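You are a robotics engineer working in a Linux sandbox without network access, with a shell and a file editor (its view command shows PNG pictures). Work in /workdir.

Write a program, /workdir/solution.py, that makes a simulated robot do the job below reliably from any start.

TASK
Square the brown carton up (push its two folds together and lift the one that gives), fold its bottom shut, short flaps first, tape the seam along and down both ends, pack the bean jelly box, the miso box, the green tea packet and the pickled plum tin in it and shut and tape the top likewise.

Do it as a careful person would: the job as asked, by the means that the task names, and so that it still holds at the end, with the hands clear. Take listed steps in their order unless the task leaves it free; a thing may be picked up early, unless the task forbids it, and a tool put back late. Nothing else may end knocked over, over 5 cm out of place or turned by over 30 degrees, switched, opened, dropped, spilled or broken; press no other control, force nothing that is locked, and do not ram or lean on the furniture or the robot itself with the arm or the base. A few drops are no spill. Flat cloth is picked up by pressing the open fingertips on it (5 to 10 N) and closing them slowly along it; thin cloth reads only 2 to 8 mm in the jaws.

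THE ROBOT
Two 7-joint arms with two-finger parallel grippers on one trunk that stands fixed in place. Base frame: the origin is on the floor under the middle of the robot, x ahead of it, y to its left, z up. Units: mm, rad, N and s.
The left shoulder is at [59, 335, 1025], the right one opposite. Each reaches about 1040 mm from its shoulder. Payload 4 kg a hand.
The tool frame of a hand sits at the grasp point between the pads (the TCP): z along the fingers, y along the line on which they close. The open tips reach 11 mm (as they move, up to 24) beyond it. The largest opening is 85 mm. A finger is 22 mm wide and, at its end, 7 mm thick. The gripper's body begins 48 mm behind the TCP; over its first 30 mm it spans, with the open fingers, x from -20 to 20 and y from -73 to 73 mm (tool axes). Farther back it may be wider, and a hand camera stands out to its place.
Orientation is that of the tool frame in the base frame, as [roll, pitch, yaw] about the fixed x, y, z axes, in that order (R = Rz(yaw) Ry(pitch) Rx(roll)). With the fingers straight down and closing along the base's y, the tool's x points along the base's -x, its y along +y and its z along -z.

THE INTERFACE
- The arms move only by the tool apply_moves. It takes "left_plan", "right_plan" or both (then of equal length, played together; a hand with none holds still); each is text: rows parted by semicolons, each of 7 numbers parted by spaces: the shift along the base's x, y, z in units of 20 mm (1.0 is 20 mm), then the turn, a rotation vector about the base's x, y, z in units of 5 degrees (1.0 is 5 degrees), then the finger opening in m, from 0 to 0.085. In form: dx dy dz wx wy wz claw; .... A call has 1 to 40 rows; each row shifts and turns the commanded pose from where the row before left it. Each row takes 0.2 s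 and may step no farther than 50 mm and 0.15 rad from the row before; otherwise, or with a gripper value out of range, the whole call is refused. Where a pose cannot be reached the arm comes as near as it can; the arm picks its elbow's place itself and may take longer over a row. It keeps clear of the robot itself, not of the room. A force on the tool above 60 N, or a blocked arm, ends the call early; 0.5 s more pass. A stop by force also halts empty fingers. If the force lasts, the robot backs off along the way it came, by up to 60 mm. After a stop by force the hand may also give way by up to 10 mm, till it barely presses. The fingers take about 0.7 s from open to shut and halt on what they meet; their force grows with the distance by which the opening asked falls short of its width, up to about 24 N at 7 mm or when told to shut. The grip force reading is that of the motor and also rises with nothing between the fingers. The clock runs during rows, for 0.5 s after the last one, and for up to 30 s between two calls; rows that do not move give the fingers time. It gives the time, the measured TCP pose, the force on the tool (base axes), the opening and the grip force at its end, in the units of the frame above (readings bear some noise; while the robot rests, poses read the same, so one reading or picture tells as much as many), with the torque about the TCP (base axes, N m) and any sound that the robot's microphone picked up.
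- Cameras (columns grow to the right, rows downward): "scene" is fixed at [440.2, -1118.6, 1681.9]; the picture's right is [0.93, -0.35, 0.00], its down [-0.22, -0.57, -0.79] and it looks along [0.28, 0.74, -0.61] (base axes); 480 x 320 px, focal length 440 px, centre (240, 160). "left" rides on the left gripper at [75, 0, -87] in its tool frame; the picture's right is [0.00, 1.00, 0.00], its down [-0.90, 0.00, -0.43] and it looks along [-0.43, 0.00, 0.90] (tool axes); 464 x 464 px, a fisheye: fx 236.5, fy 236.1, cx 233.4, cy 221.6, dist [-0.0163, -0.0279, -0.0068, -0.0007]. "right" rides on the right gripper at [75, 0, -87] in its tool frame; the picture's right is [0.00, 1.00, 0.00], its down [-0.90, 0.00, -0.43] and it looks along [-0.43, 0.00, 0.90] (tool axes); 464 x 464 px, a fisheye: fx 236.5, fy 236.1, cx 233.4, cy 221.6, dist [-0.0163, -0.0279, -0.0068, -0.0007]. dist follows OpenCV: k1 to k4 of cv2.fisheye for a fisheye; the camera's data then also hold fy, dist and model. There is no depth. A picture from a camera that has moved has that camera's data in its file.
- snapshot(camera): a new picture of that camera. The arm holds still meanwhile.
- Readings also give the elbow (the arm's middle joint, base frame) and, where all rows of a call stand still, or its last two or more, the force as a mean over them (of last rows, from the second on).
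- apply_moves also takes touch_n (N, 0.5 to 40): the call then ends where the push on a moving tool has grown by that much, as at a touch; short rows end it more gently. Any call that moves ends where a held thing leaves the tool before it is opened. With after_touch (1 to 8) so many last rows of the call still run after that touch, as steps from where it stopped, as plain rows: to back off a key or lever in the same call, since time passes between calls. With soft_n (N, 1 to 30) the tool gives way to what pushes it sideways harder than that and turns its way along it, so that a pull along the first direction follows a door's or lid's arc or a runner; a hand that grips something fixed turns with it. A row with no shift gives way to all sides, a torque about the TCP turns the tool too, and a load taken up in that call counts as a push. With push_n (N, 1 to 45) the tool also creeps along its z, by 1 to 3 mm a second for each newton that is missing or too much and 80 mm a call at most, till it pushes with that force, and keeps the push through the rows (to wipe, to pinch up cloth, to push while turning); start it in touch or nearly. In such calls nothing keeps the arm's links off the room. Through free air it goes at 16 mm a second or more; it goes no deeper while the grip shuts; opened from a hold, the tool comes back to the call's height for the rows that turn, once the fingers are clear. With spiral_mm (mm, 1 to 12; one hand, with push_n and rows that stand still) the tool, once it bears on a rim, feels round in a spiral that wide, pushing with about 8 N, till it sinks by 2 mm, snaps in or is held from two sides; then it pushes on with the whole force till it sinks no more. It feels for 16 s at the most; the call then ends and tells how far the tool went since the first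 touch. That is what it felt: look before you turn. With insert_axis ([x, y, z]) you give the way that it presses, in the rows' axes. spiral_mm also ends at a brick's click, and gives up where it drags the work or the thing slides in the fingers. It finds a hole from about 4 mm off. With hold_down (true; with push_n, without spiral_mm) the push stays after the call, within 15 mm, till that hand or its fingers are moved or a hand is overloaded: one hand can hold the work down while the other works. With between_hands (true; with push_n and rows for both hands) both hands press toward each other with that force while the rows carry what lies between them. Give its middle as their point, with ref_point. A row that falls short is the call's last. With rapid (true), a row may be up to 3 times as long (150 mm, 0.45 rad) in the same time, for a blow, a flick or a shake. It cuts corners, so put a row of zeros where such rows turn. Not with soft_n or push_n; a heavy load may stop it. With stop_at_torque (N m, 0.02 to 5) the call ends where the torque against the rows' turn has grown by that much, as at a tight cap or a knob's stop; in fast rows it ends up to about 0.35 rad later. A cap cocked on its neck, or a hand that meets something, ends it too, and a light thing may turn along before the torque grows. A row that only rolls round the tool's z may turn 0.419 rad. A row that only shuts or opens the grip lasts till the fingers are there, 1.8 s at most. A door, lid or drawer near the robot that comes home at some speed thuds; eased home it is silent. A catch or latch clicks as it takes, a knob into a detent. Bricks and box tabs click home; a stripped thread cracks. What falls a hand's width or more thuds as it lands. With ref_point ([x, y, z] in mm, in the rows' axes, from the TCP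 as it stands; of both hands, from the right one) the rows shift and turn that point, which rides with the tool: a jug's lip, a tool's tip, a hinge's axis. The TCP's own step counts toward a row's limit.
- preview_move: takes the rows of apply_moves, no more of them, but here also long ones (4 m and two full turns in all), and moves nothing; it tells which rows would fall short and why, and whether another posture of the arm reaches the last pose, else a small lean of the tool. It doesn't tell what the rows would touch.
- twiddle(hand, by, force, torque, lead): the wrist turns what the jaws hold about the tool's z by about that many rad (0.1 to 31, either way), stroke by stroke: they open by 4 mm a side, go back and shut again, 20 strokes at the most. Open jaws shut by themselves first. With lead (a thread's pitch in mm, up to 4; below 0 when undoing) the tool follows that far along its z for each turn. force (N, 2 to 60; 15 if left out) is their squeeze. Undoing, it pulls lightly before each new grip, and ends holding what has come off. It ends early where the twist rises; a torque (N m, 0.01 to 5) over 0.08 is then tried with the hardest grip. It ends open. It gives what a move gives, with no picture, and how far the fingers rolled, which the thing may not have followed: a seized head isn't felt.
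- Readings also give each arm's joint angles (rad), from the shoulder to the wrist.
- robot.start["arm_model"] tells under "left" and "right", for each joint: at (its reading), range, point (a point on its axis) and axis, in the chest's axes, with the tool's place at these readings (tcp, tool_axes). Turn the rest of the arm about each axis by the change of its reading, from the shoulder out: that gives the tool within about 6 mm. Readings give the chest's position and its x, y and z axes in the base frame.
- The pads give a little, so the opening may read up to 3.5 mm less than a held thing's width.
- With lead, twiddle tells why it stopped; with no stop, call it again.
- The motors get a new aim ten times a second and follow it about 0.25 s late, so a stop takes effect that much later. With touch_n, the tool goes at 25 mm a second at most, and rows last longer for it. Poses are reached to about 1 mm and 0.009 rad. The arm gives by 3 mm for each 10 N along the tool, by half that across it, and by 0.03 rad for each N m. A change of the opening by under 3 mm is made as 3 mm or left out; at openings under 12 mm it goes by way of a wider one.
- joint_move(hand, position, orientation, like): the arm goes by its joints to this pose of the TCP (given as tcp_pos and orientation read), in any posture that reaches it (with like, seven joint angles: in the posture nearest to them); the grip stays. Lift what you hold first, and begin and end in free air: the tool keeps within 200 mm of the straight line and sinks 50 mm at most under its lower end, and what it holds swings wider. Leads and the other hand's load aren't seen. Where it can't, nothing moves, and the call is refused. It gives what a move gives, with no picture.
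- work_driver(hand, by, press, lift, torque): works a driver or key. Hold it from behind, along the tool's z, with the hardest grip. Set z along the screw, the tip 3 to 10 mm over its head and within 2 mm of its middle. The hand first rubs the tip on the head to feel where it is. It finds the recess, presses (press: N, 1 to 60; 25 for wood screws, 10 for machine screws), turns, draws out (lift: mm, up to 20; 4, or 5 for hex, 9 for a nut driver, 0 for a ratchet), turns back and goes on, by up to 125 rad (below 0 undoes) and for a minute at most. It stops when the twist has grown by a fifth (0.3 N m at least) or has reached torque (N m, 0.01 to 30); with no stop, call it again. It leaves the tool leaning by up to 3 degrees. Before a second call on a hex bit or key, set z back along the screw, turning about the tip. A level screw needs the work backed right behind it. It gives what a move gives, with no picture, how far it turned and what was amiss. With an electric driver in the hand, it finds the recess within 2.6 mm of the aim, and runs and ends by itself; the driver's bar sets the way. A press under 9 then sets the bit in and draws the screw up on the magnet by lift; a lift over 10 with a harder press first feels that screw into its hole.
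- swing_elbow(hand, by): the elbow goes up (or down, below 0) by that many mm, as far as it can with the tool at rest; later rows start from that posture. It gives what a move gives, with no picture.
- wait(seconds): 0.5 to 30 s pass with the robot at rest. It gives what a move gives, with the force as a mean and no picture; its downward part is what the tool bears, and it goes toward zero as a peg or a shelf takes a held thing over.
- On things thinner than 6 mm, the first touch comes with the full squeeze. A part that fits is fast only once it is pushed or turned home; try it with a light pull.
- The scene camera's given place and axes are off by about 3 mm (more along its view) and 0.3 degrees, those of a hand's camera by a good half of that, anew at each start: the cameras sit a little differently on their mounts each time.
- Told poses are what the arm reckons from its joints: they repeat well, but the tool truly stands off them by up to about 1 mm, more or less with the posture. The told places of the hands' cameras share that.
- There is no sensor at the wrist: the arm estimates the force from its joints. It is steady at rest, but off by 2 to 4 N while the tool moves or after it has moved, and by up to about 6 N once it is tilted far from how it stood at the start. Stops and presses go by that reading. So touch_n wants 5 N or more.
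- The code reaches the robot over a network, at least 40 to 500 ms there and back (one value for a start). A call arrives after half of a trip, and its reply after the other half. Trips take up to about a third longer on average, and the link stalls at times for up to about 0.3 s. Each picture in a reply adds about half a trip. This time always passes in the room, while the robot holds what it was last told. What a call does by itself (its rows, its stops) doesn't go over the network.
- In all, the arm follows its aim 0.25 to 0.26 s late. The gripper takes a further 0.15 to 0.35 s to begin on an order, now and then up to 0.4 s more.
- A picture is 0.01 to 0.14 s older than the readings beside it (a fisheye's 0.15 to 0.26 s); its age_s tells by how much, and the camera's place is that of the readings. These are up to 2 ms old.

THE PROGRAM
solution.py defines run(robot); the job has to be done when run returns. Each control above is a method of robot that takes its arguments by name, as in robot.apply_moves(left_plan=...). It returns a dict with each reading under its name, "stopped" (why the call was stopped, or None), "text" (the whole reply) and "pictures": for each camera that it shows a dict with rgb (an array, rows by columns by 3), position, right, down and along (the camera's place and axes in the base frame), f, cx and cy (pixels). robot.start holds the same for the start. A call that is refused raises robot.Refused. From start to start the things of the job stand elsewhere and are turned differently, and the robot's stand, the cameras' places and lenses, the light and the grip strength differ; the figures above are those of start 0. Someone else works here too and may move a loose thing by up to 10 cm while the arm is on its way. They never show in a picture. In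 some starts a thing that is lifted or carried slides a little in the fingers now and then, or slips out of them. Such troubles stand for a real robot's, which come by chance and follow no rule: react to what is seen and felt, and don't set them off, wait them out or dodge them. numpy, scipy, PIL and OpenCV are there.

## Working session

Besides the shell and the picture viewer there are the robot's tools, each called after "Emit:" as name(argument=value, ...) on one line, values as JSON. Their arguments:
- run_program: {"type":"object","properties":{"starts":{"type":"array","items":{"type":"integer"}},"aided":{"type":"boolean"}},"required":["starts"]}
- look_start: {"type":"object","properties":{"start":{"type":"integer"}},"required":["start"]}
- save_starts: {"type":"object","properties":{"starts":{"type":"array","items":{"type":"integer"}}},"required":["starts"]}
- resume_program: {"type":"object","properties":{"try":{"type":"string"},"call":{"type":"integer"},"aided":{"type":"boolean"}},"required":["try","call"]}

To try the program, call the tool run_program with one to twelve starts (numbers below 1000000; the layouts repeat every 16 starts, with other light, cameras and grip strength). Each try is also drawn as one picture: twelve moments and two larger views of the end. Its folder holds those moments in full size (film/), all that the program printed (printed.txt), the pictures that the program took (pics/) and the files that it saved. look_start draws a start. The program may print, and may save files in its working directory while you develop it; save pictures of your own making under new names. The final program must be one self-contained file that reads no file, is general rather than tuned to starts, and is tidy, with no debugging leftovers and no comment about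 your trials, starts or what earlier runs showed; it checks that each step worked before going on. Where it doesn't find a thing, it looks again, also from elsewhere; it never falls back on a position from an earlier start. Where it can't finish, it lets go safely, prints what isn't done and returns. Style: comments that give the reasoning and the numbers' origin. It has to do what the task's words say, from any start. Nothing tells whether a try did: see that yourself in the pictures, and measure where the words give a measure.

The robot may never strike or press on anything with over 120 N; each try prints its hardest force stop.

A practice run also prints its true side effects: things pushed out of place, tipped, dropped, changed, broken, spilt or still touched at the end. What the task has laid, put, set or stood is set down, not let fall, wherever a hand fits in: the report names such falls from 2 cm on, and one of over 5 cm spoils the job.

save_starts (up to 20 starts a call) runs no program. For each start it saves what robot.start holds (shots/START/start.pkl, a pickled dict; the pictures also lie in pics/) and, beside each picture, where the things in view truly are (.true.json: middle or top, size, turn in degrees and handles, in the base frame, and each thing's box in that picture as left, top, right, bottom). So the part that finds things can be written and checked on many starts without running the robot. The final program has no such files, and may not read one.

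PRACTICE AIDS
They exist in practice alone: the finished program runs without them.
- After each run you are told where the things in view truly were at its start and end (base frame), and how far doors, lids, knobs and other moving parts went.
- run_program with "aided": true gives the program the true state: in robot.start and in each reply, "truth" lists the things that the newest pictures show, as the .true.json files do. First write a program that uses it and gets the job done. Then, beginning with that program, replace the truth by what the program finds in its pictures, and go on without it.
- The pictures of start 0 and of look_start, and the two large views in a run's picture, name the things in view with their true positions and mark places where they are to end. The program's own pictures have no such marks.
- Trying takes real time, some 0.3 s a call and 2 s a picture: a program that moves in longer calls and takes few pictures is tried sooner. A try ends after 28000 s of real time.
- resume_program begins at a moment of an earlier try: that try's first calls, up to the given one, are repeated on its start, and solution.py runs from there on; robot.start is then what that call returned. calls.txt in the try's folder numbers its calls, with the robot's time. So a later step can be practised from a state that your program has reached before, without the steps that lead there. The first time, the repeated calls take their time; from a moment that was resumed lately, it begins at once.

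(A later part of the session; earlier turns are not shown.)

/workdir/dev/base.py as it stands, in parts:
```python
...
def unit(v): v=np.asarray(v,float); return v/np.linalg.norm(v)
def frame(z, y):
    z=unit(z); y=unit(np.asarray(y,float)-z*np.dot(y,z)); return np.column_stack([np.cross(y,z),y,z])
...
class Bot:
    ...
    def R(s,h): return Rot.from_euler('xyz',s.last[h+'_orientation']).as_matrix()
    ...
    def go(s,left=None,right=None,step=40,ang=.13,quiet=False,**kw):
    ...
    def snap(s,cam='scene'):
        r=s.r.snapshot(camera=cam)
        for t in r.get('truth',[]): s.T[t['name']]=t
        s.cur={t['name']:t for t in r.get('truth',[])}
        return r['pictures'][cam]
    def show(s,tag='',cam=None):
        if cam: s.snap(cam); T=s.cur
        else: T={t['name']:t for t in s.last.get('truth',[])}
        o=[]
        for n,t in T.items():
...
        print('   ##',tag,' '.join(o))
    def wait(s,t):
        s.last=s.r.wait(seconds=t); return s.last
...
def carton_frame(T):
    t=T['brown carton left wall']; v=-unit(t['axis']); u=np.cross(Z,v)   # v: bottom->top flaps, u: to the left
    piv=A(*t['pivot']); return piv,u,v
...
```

```bash
cd /workdir; ls; cat dev/base.py; cat dev/mk.sh dev/log.sh dev/last.sh; cat dev/geo.py; cat dev/mont.py
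```

```text
__pycache__
dev
pics
runs
shots
solution.py
start0
tmp
import numpy as np, cv2, json, time, pickle
from scipy.spatial.transform import Rotation as Rot
np.set_printoptions(precision=1, suppress=True, linewidth=200)
def A(*a): return np.array(a, float)
def unit(v): v=np.asarray(v,float); return v/np.linalg.norm(v)
def frame(z, y):
    z=unit(z); y=unit(np.asarray(y,float)-z*np.dot(y,z)); return np.column_stack([np.cross(y,z),y,z])
def framex(z, x):
    z=unit(z); x=unit(np.asarray(x,float)-z*np.dot(x,z)); return np.column_stack([x,np.cross(z,x),z])
def rot(axis,deg): return Rot.from_rotvec(unit(axis)*np.radians(deg)).as_matrix()
X,Y,Z=np.eye(3)
DOWN=frame([0,0,-1],[0,1,0])
HANDS=('left','right')
class Bot:
    def __init__(s, robot):
        s.r=robot; s.last=robot.start; s.T={}; s.gun=False
        s.grip={h:min(85,max(0,robot.start[h+'_finger_gap'])) for h in HANDS}
        for h in HANDS:
            if s.grip[h]<2 or robot.start[h+'_finger_force']>10: s.grip[h]=0
        s.cmd={h:(s.pos(h),s.R(h)) for h in HANDS}
    def pos(s,h): return np.array(s.last[h+'_tcp_pos'],float)
    def R(s,h): return Rot.from_euler('xyz',s.last[h+'_orientation']).as_matrix()
    def F(s,h): return np.array(s.last[h+'_force'],float)
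    def go(s,left=None,right=None,step=40,ang=.13,quiet=False,**kw):
        "each hand: list of (p,R,g) way points, same length"
        W={h:(w if isinstance(w,list) else [w]) for h,w in(('left',left),('right',right)) if w is not None}
        cur={h:s.cmd[h] for h in W}; rows={h:[] for h in W}; poses={h:[] for h in W}
        for k in range(max(len(w) for w in W.values())):
            seg={};n=1
            for h,w in W.items():
                p,R,g=(tuple(w[min(k,len(w)-1)])+(None,None))[:3]
                p=cur[h][0] if p is None else np.asarray(p,float); R=cur[h][1] if R is None else R
                if g is not None: s.grip[h]=g
                rv=Rot.from_matrix(R@cur[h][1].T).as_rotvec(); d=p-cur[h][0]
                n=max(n,int(np.ceil(np.linalg.norm(d)/step-1e-6)),int(np.ceil(np.linalg.norm(rv)/ang-1e-6)))
                seg[h]=(d,rv,s.grip[h]); cur[h]=(p,R)
            for h,(d,rv,g) in seg.items():
                rows[h]+=[list(d/n/20)+list(np.degrees(rv)/n/5)+[g/1000]]*n
        N=len(next(iter(rows.values())))
        for i in range(0,N,40):
            s.last=s.r.apply_moves(**{h+'_plan':';'.join(' '.join('%.5f'%v for v in r) for r in rr[i:i+40]) for h,rr in rows.items()},**kw)
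            if s.last['stopped']: break
        for h in W:
            free=not s.last['stopped'] and not any(k in kw for k in('push_n','soft_n'))
            s.cmd[h]=cur[h] if free and np.linalg.norm(cur[h][0]-s.pos(h))<12 else (s.pos(h),s.R(h))
            if not quiet: print('%5.1f'%s.last['clock'],h[0].upper(),cur[h][0],'err',s.pos(h)-cur[h][0],'%.1fdeg'%np.degrees(Rot.from_matrix(s.R(h)@cur[h][1].T).magnitude()),'F',s.F(h),'gap',s.last[h+'_finger_gap'],s.last[h+'_finger_force'],s.extra()[:150])
        return s.last
    def extra(s):
        known=('clock','left_','right_','chest','left joints','right joints','stops so far')
        return ' | '.join(l.split('; the commanded')[0] for l in s.last['text'].split('\n') if not l.startswith(known))
    def snap(s,cam='scene'):
        r=s.r.snapshot(camera=cam)
        for t in r.get('truth',[]): s.T[t['name']]=t
        s.cur={t['name']:t for t in r.get('truth',[])}
        return r['pictures'][cam]
    def show(s,tag='',cam=None):
        if cam: s.snap(cam); T=s.cur
        else: T={t['name']:t for t in s.last.get('truth',[])}
        o=[]
        for n,t in T.items():
            if 'now' in t and (n.endswith('left wall') or ('flap' in n and abs(t['now'])>0.5)): o.append('%s=%g'%(''.join(w[:2] for w in n.split()[2:]),t['now']))
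            elif n=='brown carton' or (n=='red tape gun' and s.gun): o.append('%s %s yaw %g tilt %g'%(n.split()[-1],t['centre'],t['yaw'],t['tilt']))
        print('   ##',tag,' '.join(o))
    def wait(s,t):
        s.last=s.r.wait(seconds=t); return s.last
_log=open('log.txt','w')
def print(*a):
    _log.write(' '.join(str(x) for x in a)+'\n'); _log.flush()
def carton_frame(T):
    t=T['brown carton left wall']; v=-unit(t['axis']); u=np.cross(Z,v)   # v: bottom->top flaps, u: to the left
    piv=A(*t['pivot']); return piv,u,v
CAM=A(75,0,-87)
def look_pose(cam_pos,target,up):
    "tool pose whose camera at cam_pos looks at target; tool x (camera side) points roughly along up"
    a=unit(np.asarray(target,float)-cam_pos); x=unit(np.asarray(up,float)-a*np.dot(up,a))
    z=0.903*a+0.429*x; R=framex(z,x); return np.asarray(cam_pos,float)-R@CAM,R
ROLLER=A(142,-50.5,0)
def gun_grip(a,U=-60):
    "tool pose in the gun's frame"
    c,s=np.cos(np.radians(a)),np.sin(np.radians(a))
    return A(U,-18,0),frame([c,0,-s],[0,-1,0])
def gun_tool(grip,roller,s,lean):
    "tool pose for roller centre, travel direction s, handle leaning toward s by lean"
    c,sn=np.cos(np.radians(lean)),np.sin(np.radians(lean))
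    U=-Z*c-s*sn; V=-s*c+Z*sn; G=np.column_stack([U,V,np.cross(U,V)])
    return np.asarray(roller,float)+G@(grip[0]-ROLLER),G@grip[1]
def pick_gun(b,a=45,U=-60):
    t=b.T['red tape gun']; G=rot(Z,t['yaw']); O=A(*t['centre']); grip=gun_grip(a,U)
    p,R=O+G@grip[0],G@grip[1]
    b.go(right=[(A(p[0]-30,p[1],950),rot(Z,-90)@DOWN,60),(p+Z*100-R[:,2]*30,R),(p-R[:,2]*30,R)])
    b.go(right=(p,R),step=10); b.go(right=[(None,None,0)]*3); b.show('grip','right')
    b.go(right=(p+Z*30,R),step=5); b.wait(1); print(b.F('right'),b.last['right_wrist_torque']); b.show('lifted','right')
    return grip,p,R
def tip_pose(tip,z,y):
    R=frame(z,y); return np.asarray(tip,float)-R[:,2]*23.5,R
def open_carton(b):
    piv,u,v=carton_frame(b.T)
    L=piv+u*150; Rr=piv-u*220; L[2]=Rr[2]=0
    def pose(edge,side,lean):
        z=unit(-Z*np.cos(np.radians(lean))-side*u*np.sin(np.radians(lean)))
        R=frame(z,u)
        return edge-z*23.5+R[:,1]*side*7.3,R
    b.go(left=(*pose(L+u*12+Z*800,1,10),0),right=(*pose(Rr-u*12+Z*800,-1,15),0))
    b.go(left=pose(L+u*12+Z*743,1,10),right=pose(Rr-u*12+Z*748.6,-1,15),step=10)
    b.go(left=pose(L-u*14+Z*743,1,10),right=pose(Rr+u*14+Z*749.5,-1,15),step=3)
    C=L-u*220+Z*743.2
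    def arc(a,r=150): return C+r*(-u*np.cos(np.radians(a))+Z*np.sin(np.radians(a)))
    A_=((4,14),(6,14),(9,14),(12,14),(16,13),(20,12),(25,10),(30,8),(40,6))
    b.go(left=[pose(L-u*pre+Z*743,1,10) for a,pre in A_],right=[pose(arc(a)+u*pre,-1,15) for a,pre in A_],step=3); b.show('open','left')
    return L,u,v,arc,pose
#!/bin/bash
# usage: mk.sh  (body on stdin)
cd /workdir; cat dev/base.py > solution.py; cat >> solution.py; python3 -m py_compile solution.py
#!/bin/bash
d=$(/workdir/dev/last.sh ${1:-1}); cat $(find $d -name log.txt | head -1) | cut -c1-${2:-220}
#!/bin/bash
ls -d /workdir/runs/* | tail -${1:-1} | head -1
import numpy as np, cv2, json, pickle, glob, os
from scipy.spatial.transform import Rotation as Rot
from PIL import Image
np.set_printoptions(precision=2, suppress=True, linewidth=200)
def load(png):
    p=json.load(open(png[:-4]+'.json')); p={k:(np.array(v) if isinstance(v,list) else v) for k,v in p.items()}
    p['rgb']=np.array(Image.open(png).convert('RGB')); return p
def project(p,P):
    Q=(np.asarray(P,float)-p['position'])@np.array([p['right'],p['down'],p['along']]).T
    x,y,z=Q[...,0],Q[...,1],Q[...,2]
    if p.get('model')=='fisheye':
        r=np.hypot(x,y)+1e-9; th=np.arctan2(r,z); k=p['dist']; t2=th*th
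        d=th*(1+t2*(k[0]+t2*(k[1]+t2*(k[2]+t2*k[3]))))
        ok=th<1.12
        return np.stack([p['cx']+p['f']*d*x/r,p['cy']+p['fy']*d*y/r],-1),ok
    zz=np.maximum(z,1e-6)
    return np.stack([p['cx']+p['f']*x/zz,p['cy']+p['f']*y/zz],-1),z>1
def ray(p,uv):
    uv=np.asarray(uv,float)
    x=(uv[...,0]-p['cx'])/p['f']; y=(uv[...,1]-p['cy'])/p.get('fy',p['f'])
    if p.get('model')=='fisheye':
        d=np.hypot(x,y)+1e-12; th=d.copy(); k=p['dist']
        for _ in range(12):
            t2=th*th; th=d/(1+t2*(k[0]+t2*(k[1]+t2*(k[2]+t2*k[3]))))
        v=np.stack([np.sin(th)*x/d,np.sin(th)*y/d,np.cos(th)],-1)
    else:
        v=np.stack([x,y,np.ones_like(x)],-1); v/=np.linalg.norm(v,axis=-1,keepdims=True)
    return v@np.array([p['right'],p['down'],p['along']])
def hit(p,uv,z):
    d=ray(p,uv); t=(z-p['position'][2])/d[...,2]; return p['position']+d*t[...,None]
def ortho(p,O,U,V,w,h,res):
    j,i=np.meshgrid(np.arange(w),np.arange(h))
    P=np.asarray(O,float)+j[...,None]*res*np.asarray(U,float)+i[...,None]*res*np.asarray(V,float)
    uv,ok=project(p,P); H,W=p['rgb'].shape[:2]
    ok=ok&(uv[...,0]>0)&(uv[...,0]<W-1)&(uv[...,1]>0)&(uv[...,1]<H-1)
    im=cv2.remap(p['rgb'],uv[...,0].astype('f'),uv[...,1].astype('f'),cv2.INTER_CUBIC)
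    im[~ok]=0; return im,ok
def truth(i):
    T={}
    for c in ['scene','left','right']:
        for t in json.load(open(f'/workdir/shots/{i}/pics/000_{c}.true.json'))['things']: T[t['name']]=t
    return T
import sys
from PIL import Image, ImageDraw
def mont(files,out,scale=2,cols=2,crop=None,rot=0):
    ims=[]
    for f in files:
        im=Image.open(f).convert('RGB')
        if crop: im=im.crop(crop)
        if rot: im=im.rotate(rot)
        im=im.resize((int(im.width*scale),int(im.height*scale)),Image.LANCZOS)
        ImageDraw.Draw(im).text((4,4),f.split('/')[-1],fill=(255,255,0)); ims.append(im)
    w=max(i.width for i in ims);h=max(i.height for i in ims)
    cols=min(cols,len(ims))
    W=Image.new('RGB',(w*cols,h*((len(ims)+cols-1)//cols)))
    for k,i in enumerate(ims): W.paste(i,((k%cols)*w,(k//cols)*h))
    W.save(out)
if __name__=='__main__':
    import argparse
    a=argparse.ArgumentParser(); a.add_argument('f',nargs='+'); a.add_argument('-o',default='/workdir/tmp/m.png'); a.add_argument('-s',type=float,default=1); a.add_argument('-c',type=int,default=3); a.add_argument('-r',type=int,default=0); a.add_argument('-k',default=None)
    a=a.parse_args(); mont(a.f,a.o,a.s,a.c,tuple(map(int,a.k.split(','))) if a.k else None,a.r)
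```

```bash
cd /workdir; tail -n 80 solution.py; ls runs; cat runs/012_start4/calls.txt; cat shots/4/pics/000_scene.true.json | head -c 5000
```

```text
            s.last=s.r.apply_moves(**{h+'_plan':';'.join(' '.join('%.5f'%v for v in r) for r in rr[i:i+40]) for h,rr in rows.items()},**kw)
            if s.last['stopped']: break
        for h in W:
            free=not s.last['stopped'] and not any(k in kw for k in('push_n','soft_n'))
            s.cmd[h]=cur[h] if free and np.linalg.norm(cur[h][0]-s.pos(h))<12 else (s.pos(h),s.R(h))
            if not quiet: print('%5.1f'%s.last['clock'],h[0].upper(),cur[h][0],'err',s.pos(h)-cur[h][0],'%.1fdeg'%np.degrees(Rot.from_matrix(s.R(h)@cur[h][1].T).magnitude()),'F',s.F(h),'gap',s.last[h+'_finger_gap'],s.last[h+'_finger_force'],s.extra()[:150])
        return s.last
    def extra(s):
        known=('clock','left_','right_','chest','left joints','right joints','stops so far')
        return ' | '.join(l.split('; the commanded')[0] for l in s.last['text'].split('\n') if not l.startswith(known))
    def snap(s,cam='scene'):
        r=s.r.snapshot(camera=cam)
        for t in r.get('truth',[]): s.T[t['name']]=t
        s.cur={t['name']:t for t in r.get('truth',[])}
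        return r['pictures'][cam]
    def show(s,tag='',cam=None):
        if cam: s.snap(cam); T=s.cur
        else: T={t['name']:t for t in s.last.get('truth',[])}
        o=[]
        for n,t in T.items():
            if 'now' in t and (n.endswith('left wall') or ('flap' in n and abs(t['now'])>0.5)): o.append('%s=%g'%(''.join(w[:2] for w in n.split()[2:]),t['now']))
            elif n=='brown carton' or (n=='red tape gun' and s.gun): o.append('%s %s yaw %g tilt %g'%(n.split()[-1],t['centre'],t['yaw'],t['tilt']))
        print('   ##',tag,' '.join(o))
    def wait(s,t):
        s.last=s.r.wait(seconds=t); return s.last
_log=open('log.txt','w')
def print(*a):
    _log.write(' '.join(str(x) for x in a)+'\n'); _log.flush()
def carton_frame(T):
    t=T['brown carton left wall']; v=-unit(t['axis']); u=np.cross(Z,v)   # v: bottom->top flaps, u: to the left
    piv=A(*t['pivot']); return piv,u,v
CAM=A(75,0,-87)
def look_pose(cam_pos,target,up):
    "tool pose whose camera at cam_pos looks at target; tool x (camera side) points roughly along up"
    a=unit(np.asarray(target,float)-cam_pos); x=unit(np.asarray(up,float)-a*np.dot(up,a))
    z=0.903*a+0.429*x; R=framex(z,x); return np.asarray(cam_pos,float)-R@CAM,R
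ROLLER=A(142,-50.5,0)
def gun_grip(a,U=-60):
    "tool pose in the gun's frame"
    c,s=np.cos(np.radians(a)),np.sin(np.radians(a))
    return A(U,-18,0),frame([c,0,-s],[0,-1,0])
def gun_tool(grip,roller,s,lean):
    "tool pose for roller centre, travel direction s, handle leaning toward s by lean"
    c,sn=np.cos(np.radians(lean)),np.sin(np.radians(lean))
    U=-Z*c-s*sn; V=-s*c+Z*sn; G=np.column_stack([U,V,np.cross(U,V)])
    return np.asarray(roller,float)+G@(grip[0]-ROLLER),G@grip[1]
def pick_gun(b,a=45,U=-60):
    t=b.T['red tape gun']; G=rot(Z,t['yaw']); O=A(*t['centre']); grip=gun_grip(a,U)
    p,R=O+G@grip[0],G@grip[1]
    b.go(right=[(A(p[0]-30,p[1],950),rot(Z,-90)@DOWN,60),(p+Z*100-R[:,2]*30,R),(p-R[:,2]*30,R)])
    b.go(right=(p,R),step=10); b.go(right=[(None,None,0)]*3); b.show('grip','right')
    b.go(right=(p+Z*30,R),step=5); b.wait(1); print(b.F('right'),b.last['right_wrist_torque']); b.show('lifted','right')
    return grip,p,R
def tip_pose(tip,z,y):
    R=frame(z,y); return np.asarray(tip,float)-R[:,2]*23.5,R
def open_carton(b):
    piv,u,v=carton_frame(b.T)
    L=piv+u*150; Rr=piv-u*220; L[2]=Rr[2]=0
    def pose(edge,side,lean):
        z=unit(-Z*np.cos(np.radians(lean))-side*u*np.sin(np.radians(lean)))
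        R=frame(z,u)
        return edge-z*23.5+R[:,1]*side*7.3,R
    b.go(left=(*pose(L+u*12+Z*800,1,10),0),right=(*pose(Rr-u*12+Z*800,-1,15),0))
    b.go(left=pose(L+u*12+Z*743,1,10),right=pose(Rr-u*12+Z*748.6,-1,15),step=10)
    b.go(left=pose(L-u*14+Z*743,1,10),right=pose(Rr+u*14+Z*749.5,-1,15),step=3)
    C=L-u*220+Z*743.2
    def arc(a,r=150): return C+r*(-u*np.cos(np.radians(a))+Z*np.sin(np.radians(a)))
    A_=((4,14),(6,14),(9,14),(12,14),(16,13),(20,12),(25,10),(30,8),(40,6))
    b.go(left=[pose(L-u*pre+Z*743,1,10) for a,pre in A_],right=[pose(arc(a)+u*pre,-1,15) for a,pre in A_],step=3); b.show('open','left')
    return L,u,v,arc,pose
def run(robot):
    b=Bot(robot); b.snap('right'); b.snap('left')
    L,u,v,arc,pose=open_carton(b)
    def outer(a,r=135): return arc(a,r)+3.2*(-u*np.sin(np.radians(a))-Z*np.cos(np.radians(a)))
    b.go(left=pose(L+Z*753,1,45),right=pose(outer(45,145),-1,45),step=5,ang=.06); b.show(45)
    b.go(right=[pose(outer(a,138),-1,45) for a in (55,65,75,85,90)],step=8); b.show(90); print(b.F('left'))
    b.go(left=pose(L+u*60+Z*1000,1,30),step=20); b.show('left away')
    def top(a,d=0): return tip_pose(arc(a)+u*40+Z*(3.2-d),-Z,u)
    b.go(right=(b.cmd['right'][0]-u*150+Z*50,),step=10); b.show('free','scene'); b.wait(5); b.show('later')
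    b.snap('left'); b.snap('right')
002_start1
003_start7
004_start7
005_start7
006_start4
007_start4
008_start4
009_start4
010_start4
011_start4
012_start4
1 0.1 s snapshot
2 0.3 s snapshot
3 3.4 s apply_moves
4 5.9 s apply_moves
5 8.3 s apply_moves
6 16.4 s apply_moves
7 16.5 s snapshot
8 19.4 s apply_moves
9 23.6 s apply_moves
10 27.0 s apply_moves
11 31.0 s apply_moves
12 31.1 s snapshot
13 36.8 s wait
14 36.9 s snapshot
15 37.1 s snapshot
{"time_s": 0.0, "things": [{"name": "brown carton", "centre": [657.0, -30.0, 742.0], "size": [220.0, 101.0, 4.0], "yaw": -94.0, "tilt": 0, "foot_top_z": [740.0, 743.0]}, {"name": "bean jelly box", "centre": [741.0, 259.0, 758.0], "size": [110.0, 38.0, 28.0], "yaw": -91.0, "tilt": 0, "foot_top_z": [744.0, 772.0], "box": [220, 122, 233, 133]}, {"name": "brown carton inside", "top": [613.0, -27.0, 818.0], "size": [208.0, 138.0], "yaw": -94.0}, {"name": "miso box", "centre": [664.0, 301.0, 764.0], "size": [70.0, 52.0, 40.0], "yaw": -91.0, "tilt": 0, "foot_top_z": [744.0, 784.0], "box": [184, 112, 207, 129]}, {"name": "green tea packet", "centre": [582.0, 302.0, 762.0], "size": [75.0, 48.0, 36.0], "yaw": -91.0, "tilt": 0, "foot_top_z": [744.0, 780.0], "box": [164, 117, 186, 140]}, {"name": "pickled plum tin", "centre": [618.0, 205.0, 765.0], "size": [52.0, 52.0, 43.0], "yaw": -91.0, "tilt": 0, "foot_top_z": [744.0, 787.0], "box": [189, 128, 205, 147]}, {"name": "brown carton back bottom flap", "centre": [558.0, -173.0, 751.0], "handles": [[526.0, -207.0, 751.0]], "moves": "turns", "axis": [-0.07, -1.0, 0.0], "pivot": [596.0, -176.0, 751.0], "now": 0.0, "shut_open": [90.0, 0.0], "box": [216, 190, 279, 252]}, {"name": "brown carton front bottom flap", "centre": [569.0, -24.0, 742.0], "handles": [[542.0, 14.0, 742.0]], "moves": "turns", "axis":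 [0.07, 1.0, 0.0], "pivot": [607.0, -26.0, 742.0], "now": 0.0, "shut_open": [90.0, 0.0], "box": [194, 171, 238, 216]}, {"name": "brown carton back wall", "centre": [647.0, -180.0, 751.0], "moves": "turns", "axis": [-1.0, 0.07, 0.0], "pivot": [639.0, -289.0, 749.0], "now": 178.0, "shut_open": [90.0, 0.0], "box": [238, 178, 312, 241]}, {"name": "green tray", "centre": [659.0, 261.0, 747.0], "size": [200.0, 240.0, 14.0], "yaw": -91.0, "tilt": 0, "foot_top_z": [740.0, 754.0], "box": [160, 107, 235, 157]}, {"name": "brown carton left bottom flap", "centre": [575.0, 11.0, 748.0], "handles": [[544.0, -11.0, 749.0]], "moves": "turns", "axis": [-0.07, -1.0, 0.03], "pivot": [613.0, 8.0, 748.0], "now": 0.0, "shut_open": [90.0, 0.0], "box": [195, 163, 239, 198]}, {"name": "brown carton left wall", "centre": [660.0, 5.0, 748.0], "moves": "turns", "axis": [-1.0, 0.07, 0.0], "pivot": [655.0, -70.0, 749.0], "now": 2.0, "shut_open": [90.0, 0.0], "box": [217, 153, 267, 189]}, {"name": "brown carton back top flap", "centre": [735.0, -186.0, 751.0], "handles": [[765.0, -188.0, 751.0]], "moves": "turns", "axis": [0.07, 1.0, 0.0], "pivot": [697.0, -183.0, 751.0], "now": 0.0, "shut_open": [90.0, 0.0], "box": [269, 171, 333, 226]}, {"name": "brown carton front top flap", "centre": [746.0, -36.0, 742.0], "handles": [[776.0, -38.0, 742.0]], "moves": "turns", "axis": [-0.07, -1.0, 0.0], "pivot": [708.0, -34.0, 742.0], "now": 0.0, "shut_open": [90.0, 0.0]}, {"name": "brown carton left top flap", "centre": [745.0, -1.0, 748.0], "handles": [[774.0, -3.0, 748.0]], "moves": "turns", "axis": [0.07, 1.0, -0.03], "pivot": [706.0, 2.0, 748.0], "now": 0.0, "shut_open": [90.0, 0.0], "box": [243, 146, 287, 178]}, {"name": "red tape gun", "centre": [705.0, -434.0, 769.0], "size": [307.0, 125.0, 58.0], "yaw": -8.0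, "tilt": 0, "foot_top_z": [740.0, 798.0], "handles": [[610.0, -439.0, 769.0]], "box": [303, 224, 420, 289]}]}
```

```bash
cd /workdir; python3 dev/mont.py start0/pics/000_scene.png -s 2.2 -c 1; ls runs/012_start4 runs/012_start4/*/ | head -50; dev/log.sh 1
```

```text
runs/012_start4:
calls.txt
film
film.png
log.txt
pics
printed.txt
solution.py

runs/012_start4/film/:
00_0s.png
01_6s.png
02_6s.png
03_16s.png
04_24s.png
05_24s.png
06_31s.png
07_31s.png
08_31s.png
09_37s.png
10_37s.png
11_37s.png

runs/012_start4/pics/:
000_left.json
000_left.png
000_right.json
000_right.png
000_scene.json
000_scene.png
001_right.json
001_right.png
002_left.json
002_left.png
009_left.json
009_left.png
016_scene.json
016_scene.png
019_left.json
019_left.png
020_right.json
020_right.png
  3.4 L [667.1 102.8 821.9] err [0.4 0.8 1.2] 0.3deg F [-0.6  0.4 -0.6] gap 0.0 20.0 
  3.4 R [ 637.9 -314.5  820.8] err [0.  1.4 0.6] 0.1deg F [-1.7 -0.5  0. ] gap 0.0 17.8 
  5.9 L [667.1 102.8 764.9] err [-0.5  0.3  0.4] 0.2deg F [-1.  -0.2  0.9] gap 0.0 20.4 
  5.9 R [ 637.9 -314.5  769.4] err [0.6 0.8 0.2] 0.2deg F [-1.5  0.2 -0.2] gap 0.0 17.8 
  8.3 L [665.3  76.9 764.9] err [ 2.3 11.1  0.6] 1.2deg F [-1.5 13.1  1.1] gap 0.0 20.1 
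  8.3 R [ 639.7 -288.6  770.3] err [  0.6 -10.9   0.2] 1.2deg F [ -2.2 -13.5  -0.5] gap 0.0 17.7 
 16.4 L [665.8  84.9 764.9] err [1.5 5.1 1.4] 0.5deg F [-0.4  6.4  1.1] gap 0.0 20.5 
 16.4 R [ 641.6 -261.6  860.4] err [ 0.5 -4.5  0.6] 0.5deg F [-2.  -5.7  1.9] gap 0.0 17.9 
   ## open carton [658.0, -31.0, 742.0] yaw -94 tilt 0 lewa=39.8
 19.4 L [667.  101.4 764.5] err [ 0.2  2.3 -0.7] 0.4deg F [-0.8  3.1 -1.6] gap 0.0 19.7 
 19.4 R [ 641.3 -266.1  854.9] err [ 0.9 -2.1  1.2] 0.1deg F [-2.6 -4.   1.4] gap 0.0 18.6 
   ## 45 carton [658.0, -26.0, 746.0] yaw -94 tilt 2 lewa=43.4
 23.6 R [ 648.4 -164.7  892.7] err [ 0.4 -0.4  0.2] 0.1deg F [-3.  -2.1  1.6] gap 0.0 17.8 
   ## 90 carton [656.0, -32.0, 743.0] yaw -94 tilt 1 lewa=89.6
[ 0.1  1.9 -1.7]
 27.0 L [ 670.9  157.5 1016.7] err [-0.7 -0.9  1.2] 0.2deg F [-0.8 -1.  -1. ] gap 0.0 20.3 
   ## left away carton [661.0, 47.0, 742.0] yaw -92 tilt 0 lewa=31.8 lebofl=0.9
 31.0 R [ 637.9 -314.4  942.7] err [-0.4 -0.9 -0.6] 0.1deg F [-2.9 -0.6  0.3] gap 0.0 17.7 
   ## free carton [661.0, 47.0, 742.0] yaw -92 tilt 0 lewa=31.8 lebofl=0.9
   ## later carton [661.0, 47.0, 742.0] yaw -92 tilt 0 lewa=31.8 lebofl=0.9
```

View /workdir/tmp/m.png

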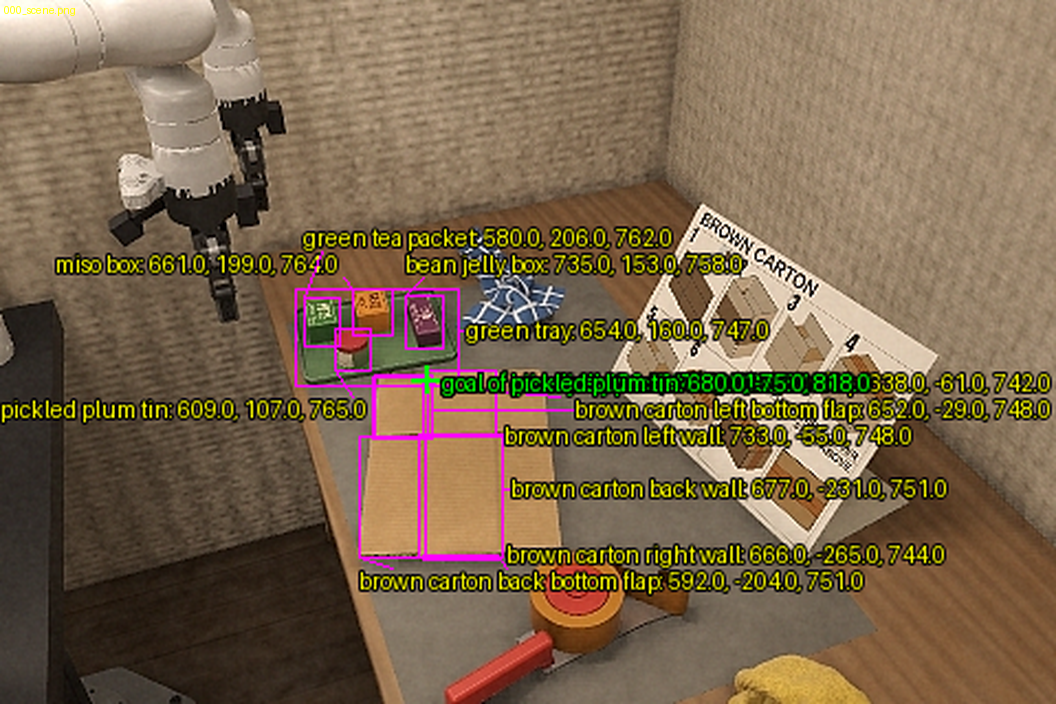

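```bash
cd /workdir; cat >> dev/base.py <<'EOF'
def reach(g):
    "how far the tips stand beyond the TCP at an opening g"
    return np.interp(g,[0,20,40,60,85],[23.5,23.3,22,18.5,11])
def square2(b,gap=30):
    piv,u,v=carton_frame(b.T)
    L=piv+u*150; Rr=piv-u*220; L[2]=Rr[2]=0
    def lp(edge,lean):
        z=unit(-Z*np.cos(np.radians(lean))-u*np.sin(np.radians(lean))); R=frame(z,u)
        return edge-z*23.5+R[:,1]*7.3,R
    def rp(edge,lean):   # inner edge of the outer finger
        z=unit(-Z*np.cos(np.radians(lean))+u*np.sin(np.radians(lean))); R=frame(z,u)
        return edge-z*reach(gap)+R[:,1]*gap/2,R
    b.go(left=(*lp(L+u*12+Z*800,10),0),right=(*rp(Rr-u*12+Z*800,20),gap))
    b.go(left=lp(L+u*12+Z*743,10),right=rp(Rr-u*12+Z*747,20),step=10)
    b.go(left=lp(L-u*14+Z*743,10),right=rp(Rr+u*14+Z*748,20),step=3)
    C=L-u*220+Z*743.2
    def arc(a,r=150): return C+r*(-u*np.cos(np.radians(a))+Z*np.sin(np.radians(a)))
    A_=((4,14),(6,14),(9,14),(12,14),(16,13),(20,12),(25,10),(30,8),(40,6))
    b.go(left=[lp(L-u*pre+Z*743,10) for a,pre in A_],right=[rp(arc(a)+u*pre,20) for a,pre in A_],step=3); b.show('open','left')
    def cap(a,pre=0):
        "corner between the open tips, hand on the bisector"
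        h=np.radians(a/2); z=u*np.cos(h)-Z*np.sin(h); R=frame(z,u)
        apex=arc(a)-z*3.2/np.sin(h)
        w=-u*np.cos(np.radians(a))+Z*np.sin(np.radians(a))
        return apex+z*(gap/2/np.tan(h)-reach(gap))-w*pre,R
    return L,u,v,arc,lp,rp,cap
EOF
dev/mk.sh <<'EOF'
def run(robot):
    b=Bot(robot); b.snap('right'); b.snap('left')
    L,u,v,arc,lp,rp,cap=square2(b)
    def outer(a,r=135): return arc(a,r)+3.2*(-u*np.sin(np.radians(a))-Z*np.cos(np.radians(a)))
    b.go(left=lp(L+Z*753,45),right=rp(outer(48,140),45),step=5,ang=.06); b.show(48)
    b.go(right=[rp(outer(a,134),45) for a in (55,65,75,85,90)],step=8); b.show(90)
    b.go(right=cap(96,7),step=4); b.show(96,'scene')
    b.go(left=lp(L+u*80+Z*900,45),step=20); b.show('left away','left')
    for k,top in enumerate((135,135,145)):
        b.go(right=[cap(a,5) for a in (105,115,125,top)],step=8); b.show(top,'left')
        if k==1: b.wait(10)
        b.go(right=[cap(a,3) for a in (125,115,105,95,85)]+[cap(70,-8)],step=8); b.show('free')
        b.go(right=[cap(a,0) for a in (80,88)]+[cap(96,6)],step=8); b.show(96)
EOF
```

```text
(no output)
```

Emit:
run_program(starts=[4], aided=true)

```text
start 4: the program ran to its end; ended at 71 s after 26 calls; force stops 2, the hardest at 66 N; side effects: none; picture: runs/013_start4/film.png
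truly, at the start (base frame, mm): brown carton middle [657.0, -30.0, 742.0], turned -94.0 degrees; bean jelly box middle [741.0, 259.0, 758.0], turned -91.0 degrees; brown carton inside top [613.0, -27.0, 818.0], turned -94.0 degrees; miso box middle [664.0, 301.0, 764.0], turned -91.0 degrees; green tea packet middle [582.0, 302.0, 762.0], turned -91.0 degrees; pickled plum tin middle [618.0, 205.0, 765.0], turned -91.0 degrees; brown carton back bottom flap middle [558.0, -173.0, 751.0], turned to 0.0 degrees (shut 90.0, open 0.0); brown carton front bottom flap middle [569.0, -24.0, 742.0], turned to 0.0 degrees (shut 90.0, open 0.0); brown carton back wall middle [647.0, -180.0, 751.0], turned to 178.0 degrees (shut 90.0, open 0.0); green tray middle [659.0, 261.0, 747.0], turned -91.0 degrees; brown carton left bottom flap middle [575.0, 11.0, 748.0], turned to 0.0 degrees (shut 90.0, open 0.0); brown carton left wall middle [660.0, 5.0, 748.0], turned to 2.0 degrees (shut 90.0, open 0.0); brown carton back top flap middle [735.0, -186.0, 751.0], turned to 0.0 degrees (shut 90.0, open 0.0); brown carton front top flap middle [746.0, -36.0, 742.0], turned to 0.0 degrees (shut 90.0, open 0.0); brown carton left top flap middle [745.0, -1.0, 748.0], turned to 0.0 degrees (shut 90.0, open 0.0); red tape gun middle [705.0, -434.0, 769.0], turned -8.0 degrees
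truly, at the end (base frame, mm): brown carton middle [669.0, 46.0, 742.0], turned -93.0 degrees; bean jelly box middle [741.0, 261.0, 758.0], turned -91.0 degrees; miso box middle [664.0, 303.0, 764.0], turned -91.0 degrees; green tea packet middle [582.0, 305.0, 762.0], turned -91.0 degrees; pickled plum tin middle [618.0, 208.0, 765.0], turned -91.0 degrees; brown carton right wall middle [661.0, -97.0, 811.0], turned to 64.6 degrees (shut 90.0, open 0.0); brown carton back wall middle [666.0, -18.0, 881.0], turned to 115.4 degrees (shut 90.0, open 0.0); brown carton left wall middle [674.0, 126.0, 812.0], turned to 64.6 degrees (shut 90.0, open 0.0); brown carton right bottom flap middle [576.0, -93.0, 810.0], turned to -0.0 degrees (shut 90.0, open 0.0); brown carton right top flap middle [746.0, -102.0, 810.0], turned to -0.0 degrees (shut 90.0, open 0.0); brown carton back bottom flap middle [577.0, -13.0, 881.0], turned to 0.0 degrees (shut 90.0, open 0.0); brown carton left bottom flap middle [589.0, 130.0, 812.0], turned to 1.4 degrees (shut 90.0, open 0.0); brown carton left top flap middle [758.0, 121.0, 812.0], turned to -0.0 degrees (shut 90.0, open 0.0); brown carton back top flap middle [754.0, -23.0, 881.0], turned to -0.0 degrees (shut 90.0, open 0.0); green tray middle [659.0, 263.0, 747.0], turned -91.0 degrees; brown carton front bottom flap middle [581.0, 51.0, 742.0], turned to 0.5 degrees (shut 90.0, open 0.0)
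truly, parts that move: brown carton back bottom flap turns from 90 (shut) to 0 (open) degrees: 0 at the start, 0 to 0 on the way, 0 at the end; brown carton front bottom flap turns from 90 (shut) to 0 (open) degrees: 0 at the start, 0 to 0.5 on the way, 0.5 at the end; brown carton back wall turns from 90 (shut) to 0 (open) degrees: 178 at the start, 64 to 178 on the way, 115.4 at the end; brown carton left bottom flap turns from 90 (shut) to 0 (open) degrees: 0 at the start, 0 to 2 on the way, 1.4 at the end; brown carton left wall turns from 90 (shut) to 0 (open) degrees: 2 at the start, 2 to 116 on the way, 64.6 at the end; brown carton back top flap turns from 90 (shut) to 0 (open) degrees: 0 at the start, 0 to 0 on the way, -0 at the end; brown carton front top flap turns from 90 (shut) to 0 (open) degrees: 0 at the start, 0 to 0.1 on the way, 0.1 at the end; brown carton left top flap turns from 90 (shut) to 0 (open) degrees: 0 at the start, 0 to 0 on the way, -0 at the end
```

```bash
cd /workdir; dev/log.sh
```

```text
  3.4 L [667.1 102.8 821.9] err [0.7 1.2 1. ] 0.1deg F [-0.9  0.4 -0.5] gap 0.0 20.0 
  3.4 R [ 639.2 -295.1  826.4] err [0.7 0.9 0.7] 0.2deg F [-1.8 -0.9  0.7] gap 30.4 0.1 
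  5.9 L [667.1 102.8 764.9] err [-0.2  1.1 -0.1] 0.1deg F [-1.1 -0.7  1.6] gap 0.0 20.4 
  5.9 R [ 639.2 -295.1  773.4] err [0.5 0.9 0.3] 0.2deg F [-1.1  0.  -0.1] gap 30.4 0.1 
  8.4 L [665.3  76.9 764.9] err [ 2.7 11.4  0.7] 1.1deg F [-1.6 13.   1. ] gap 0.0 20.1 
  8.4 R [ 641.1 -269.2  774.4] err [  0.8 -10.9  -0.4] 1.2deg F [ -1.7 -13.   -1.5] gap 33.3 6.2 
 16.4 L [665.8  84.9 764.9] err [ 2.8 11.6  0.4] 1.2deg F [-0.8 12.9  0.9] gap 0.0 20.5 
 16.4 R [ 643.  -242.1  866. ] err [  1.3 -16.1   1.2] 1.7deg F [ -3.5 -18.9   5. ] gap 33.9 8.9 
   ## open carton [661.0, -19.0, 769.0] yaw -94 tilt 15 lewa=2.1
 19.4 L [667.  101.4 764.5] err [ 0.5  3.6 -1. ] 0.6deg F [-0.2  6.7 -1.6] gap 0.0 19.8 
 19.4 R [ 643.  -241.   871.7] err [-0.4 12.4  0.7] 1.7deg F [-2.4 -6.7  3.6] gap 32.0 1.9 
   ## 48 carton [658.0, -24.0, 746.0] yaw -94 tilt 2 lewa=54.8
 23.0 R [ 649.5 -148.4  903.8] err [-1.   3.3 -0.8] 0.2deg F [-2.9 -3.9  3.5] gap 29.6 0.3 
   ## 90 carton [657.0, -33.0, 742.0] yaw -94 tilt 0 lewa=92.7
 24.6 R [ 650.5 -133.9  895.4] err [-0.5  4.8  5. ] 0.7deg F [-4.6 -1.4 11.6] gap 32.0 8.2 
   ## 96 carton [657.0, -34.0, 742.0] yaw -94 tilt 0 lewa=99.4
 27.3 L [672.6 181.2 911.5] err [-0.9  0.4  0.5] 0.2deg F [-0.2 -0.5 -0.4] gap 0.0 20.4 
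   ## left away carton [657.0, -34.0, 742.0] yaw -94 tilt 0 lewa=99.7
 29.9 R [656.7 -45.1 864.1] err [ -4.5 -38.6  28.3] 10.9deg F [-3.9 -1.   1.5] gap 30.4 0.2 stopped in row 7 (right hand): the held thing left the tool
   ## 135 carton [657.0, -29.0, 742.0] yaw -94 tilt 0 lewa=116
 35.6 R [ 645.9 -199.3  895.6] err [ 1.4 -0.9 -0.6] 0.2deg F [-3.  -0.8  0.7] gap 30.4 0.5 
   ## free carton [659.0, -34.0, 742.0] yaw -94 tilt 0 lewa=70.9
 38.4 R [ 650.5 -133.8  896.4] err [ 1.8 -0.5  0.1] 0.3deg F [-2.7 -0.2  0.6] gap 30.4 0.0 
   ## 96 carton [664.0, 25.0, 742.0] yaw -94 tilt 0 lewa=71.4
 42.5 R [656.7 -45.1 864.1] err [ 5.7  0.6 44.9] 3.6deg F [-4.1 -5.   5. ] gap 30.7 3.7 the left upper arm leant on something, up to 18 N | stopped in row 15 (right hand): the force on the tool passed its limit at 60 N (
   ## 135 carton [668.0, 43.0, 742.0] yaw -93 tilt 0 lewa=99 lebofl=2
 54.9 R [ 645.9 -199.3  895.6] err [ 16.5 147.4  14.3] 26.5deg F [-2.4 -2.9  4.4] gap 27.5 1.5 the left upper arm leant on something, up to 7 N | stopped in row 4 (right hand): the held thing left the tool
   ## free carton [668.0, 43.0, 742.0] yaw -93 tilt 0 lewa=97 lebofl=1.6
 59.9 R [ 650.5 -133.8  896.4] err [-0.2  0.8 -2.1] 0.1deg F [-3.5  0.3  0.3] gap 30.4 0.2 the left upper arm leant on something, up to 8 N
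   ## 96 carton [668.0, 44.0, 742.0] yaw -94 tilt 0 lewa=64.7 lebofl=1.5
 63.7 R [658.  -27.7 846.7] err [  1.5 -15.   62.4] 9.6deg F [-1.2 -3.6  4.6] gap 28.8 3.4 the left upper arm leant on something, up to 49 N | hardest press of base, trunk or arm so far: 47 N | stopped in row 16 (right h
   ## 145 carton [670.0, 46.0, 742.0] yaw -93 tilt 0 lewa=98.9 lebofl=1.4
 65.5 R [ 645.9 -199.3  895.6] err [ 13.6 150.4  13.3] 25.5deg F [-1.1 -0.2  1.7] gap 29.6 0.3 the left upper arm leant on something, up to 13 N | hardest press of base, trunk or arm so far: 47 N | stopped in row 4 (righ
   ## free carton [670.0, 46.0, 742.0] yaw -93 tilt 0 lewa=96.8 lebofl=1.4
 70.5 R [ 650.5 -133.8  896.4] err [ 1.  -1.2 -0.8] 0.2deg F [-2.1  0.2  1.6] gap 29.6 0.0 the left upper arm leant on something, up to 7 N | hardest press of base, trunk or arm so far: 47 N
   ## 96 carton [669.0, 46.0, 742.0] yaw -93 tilt 0 lewa=64.6 lebofl=1.4
```

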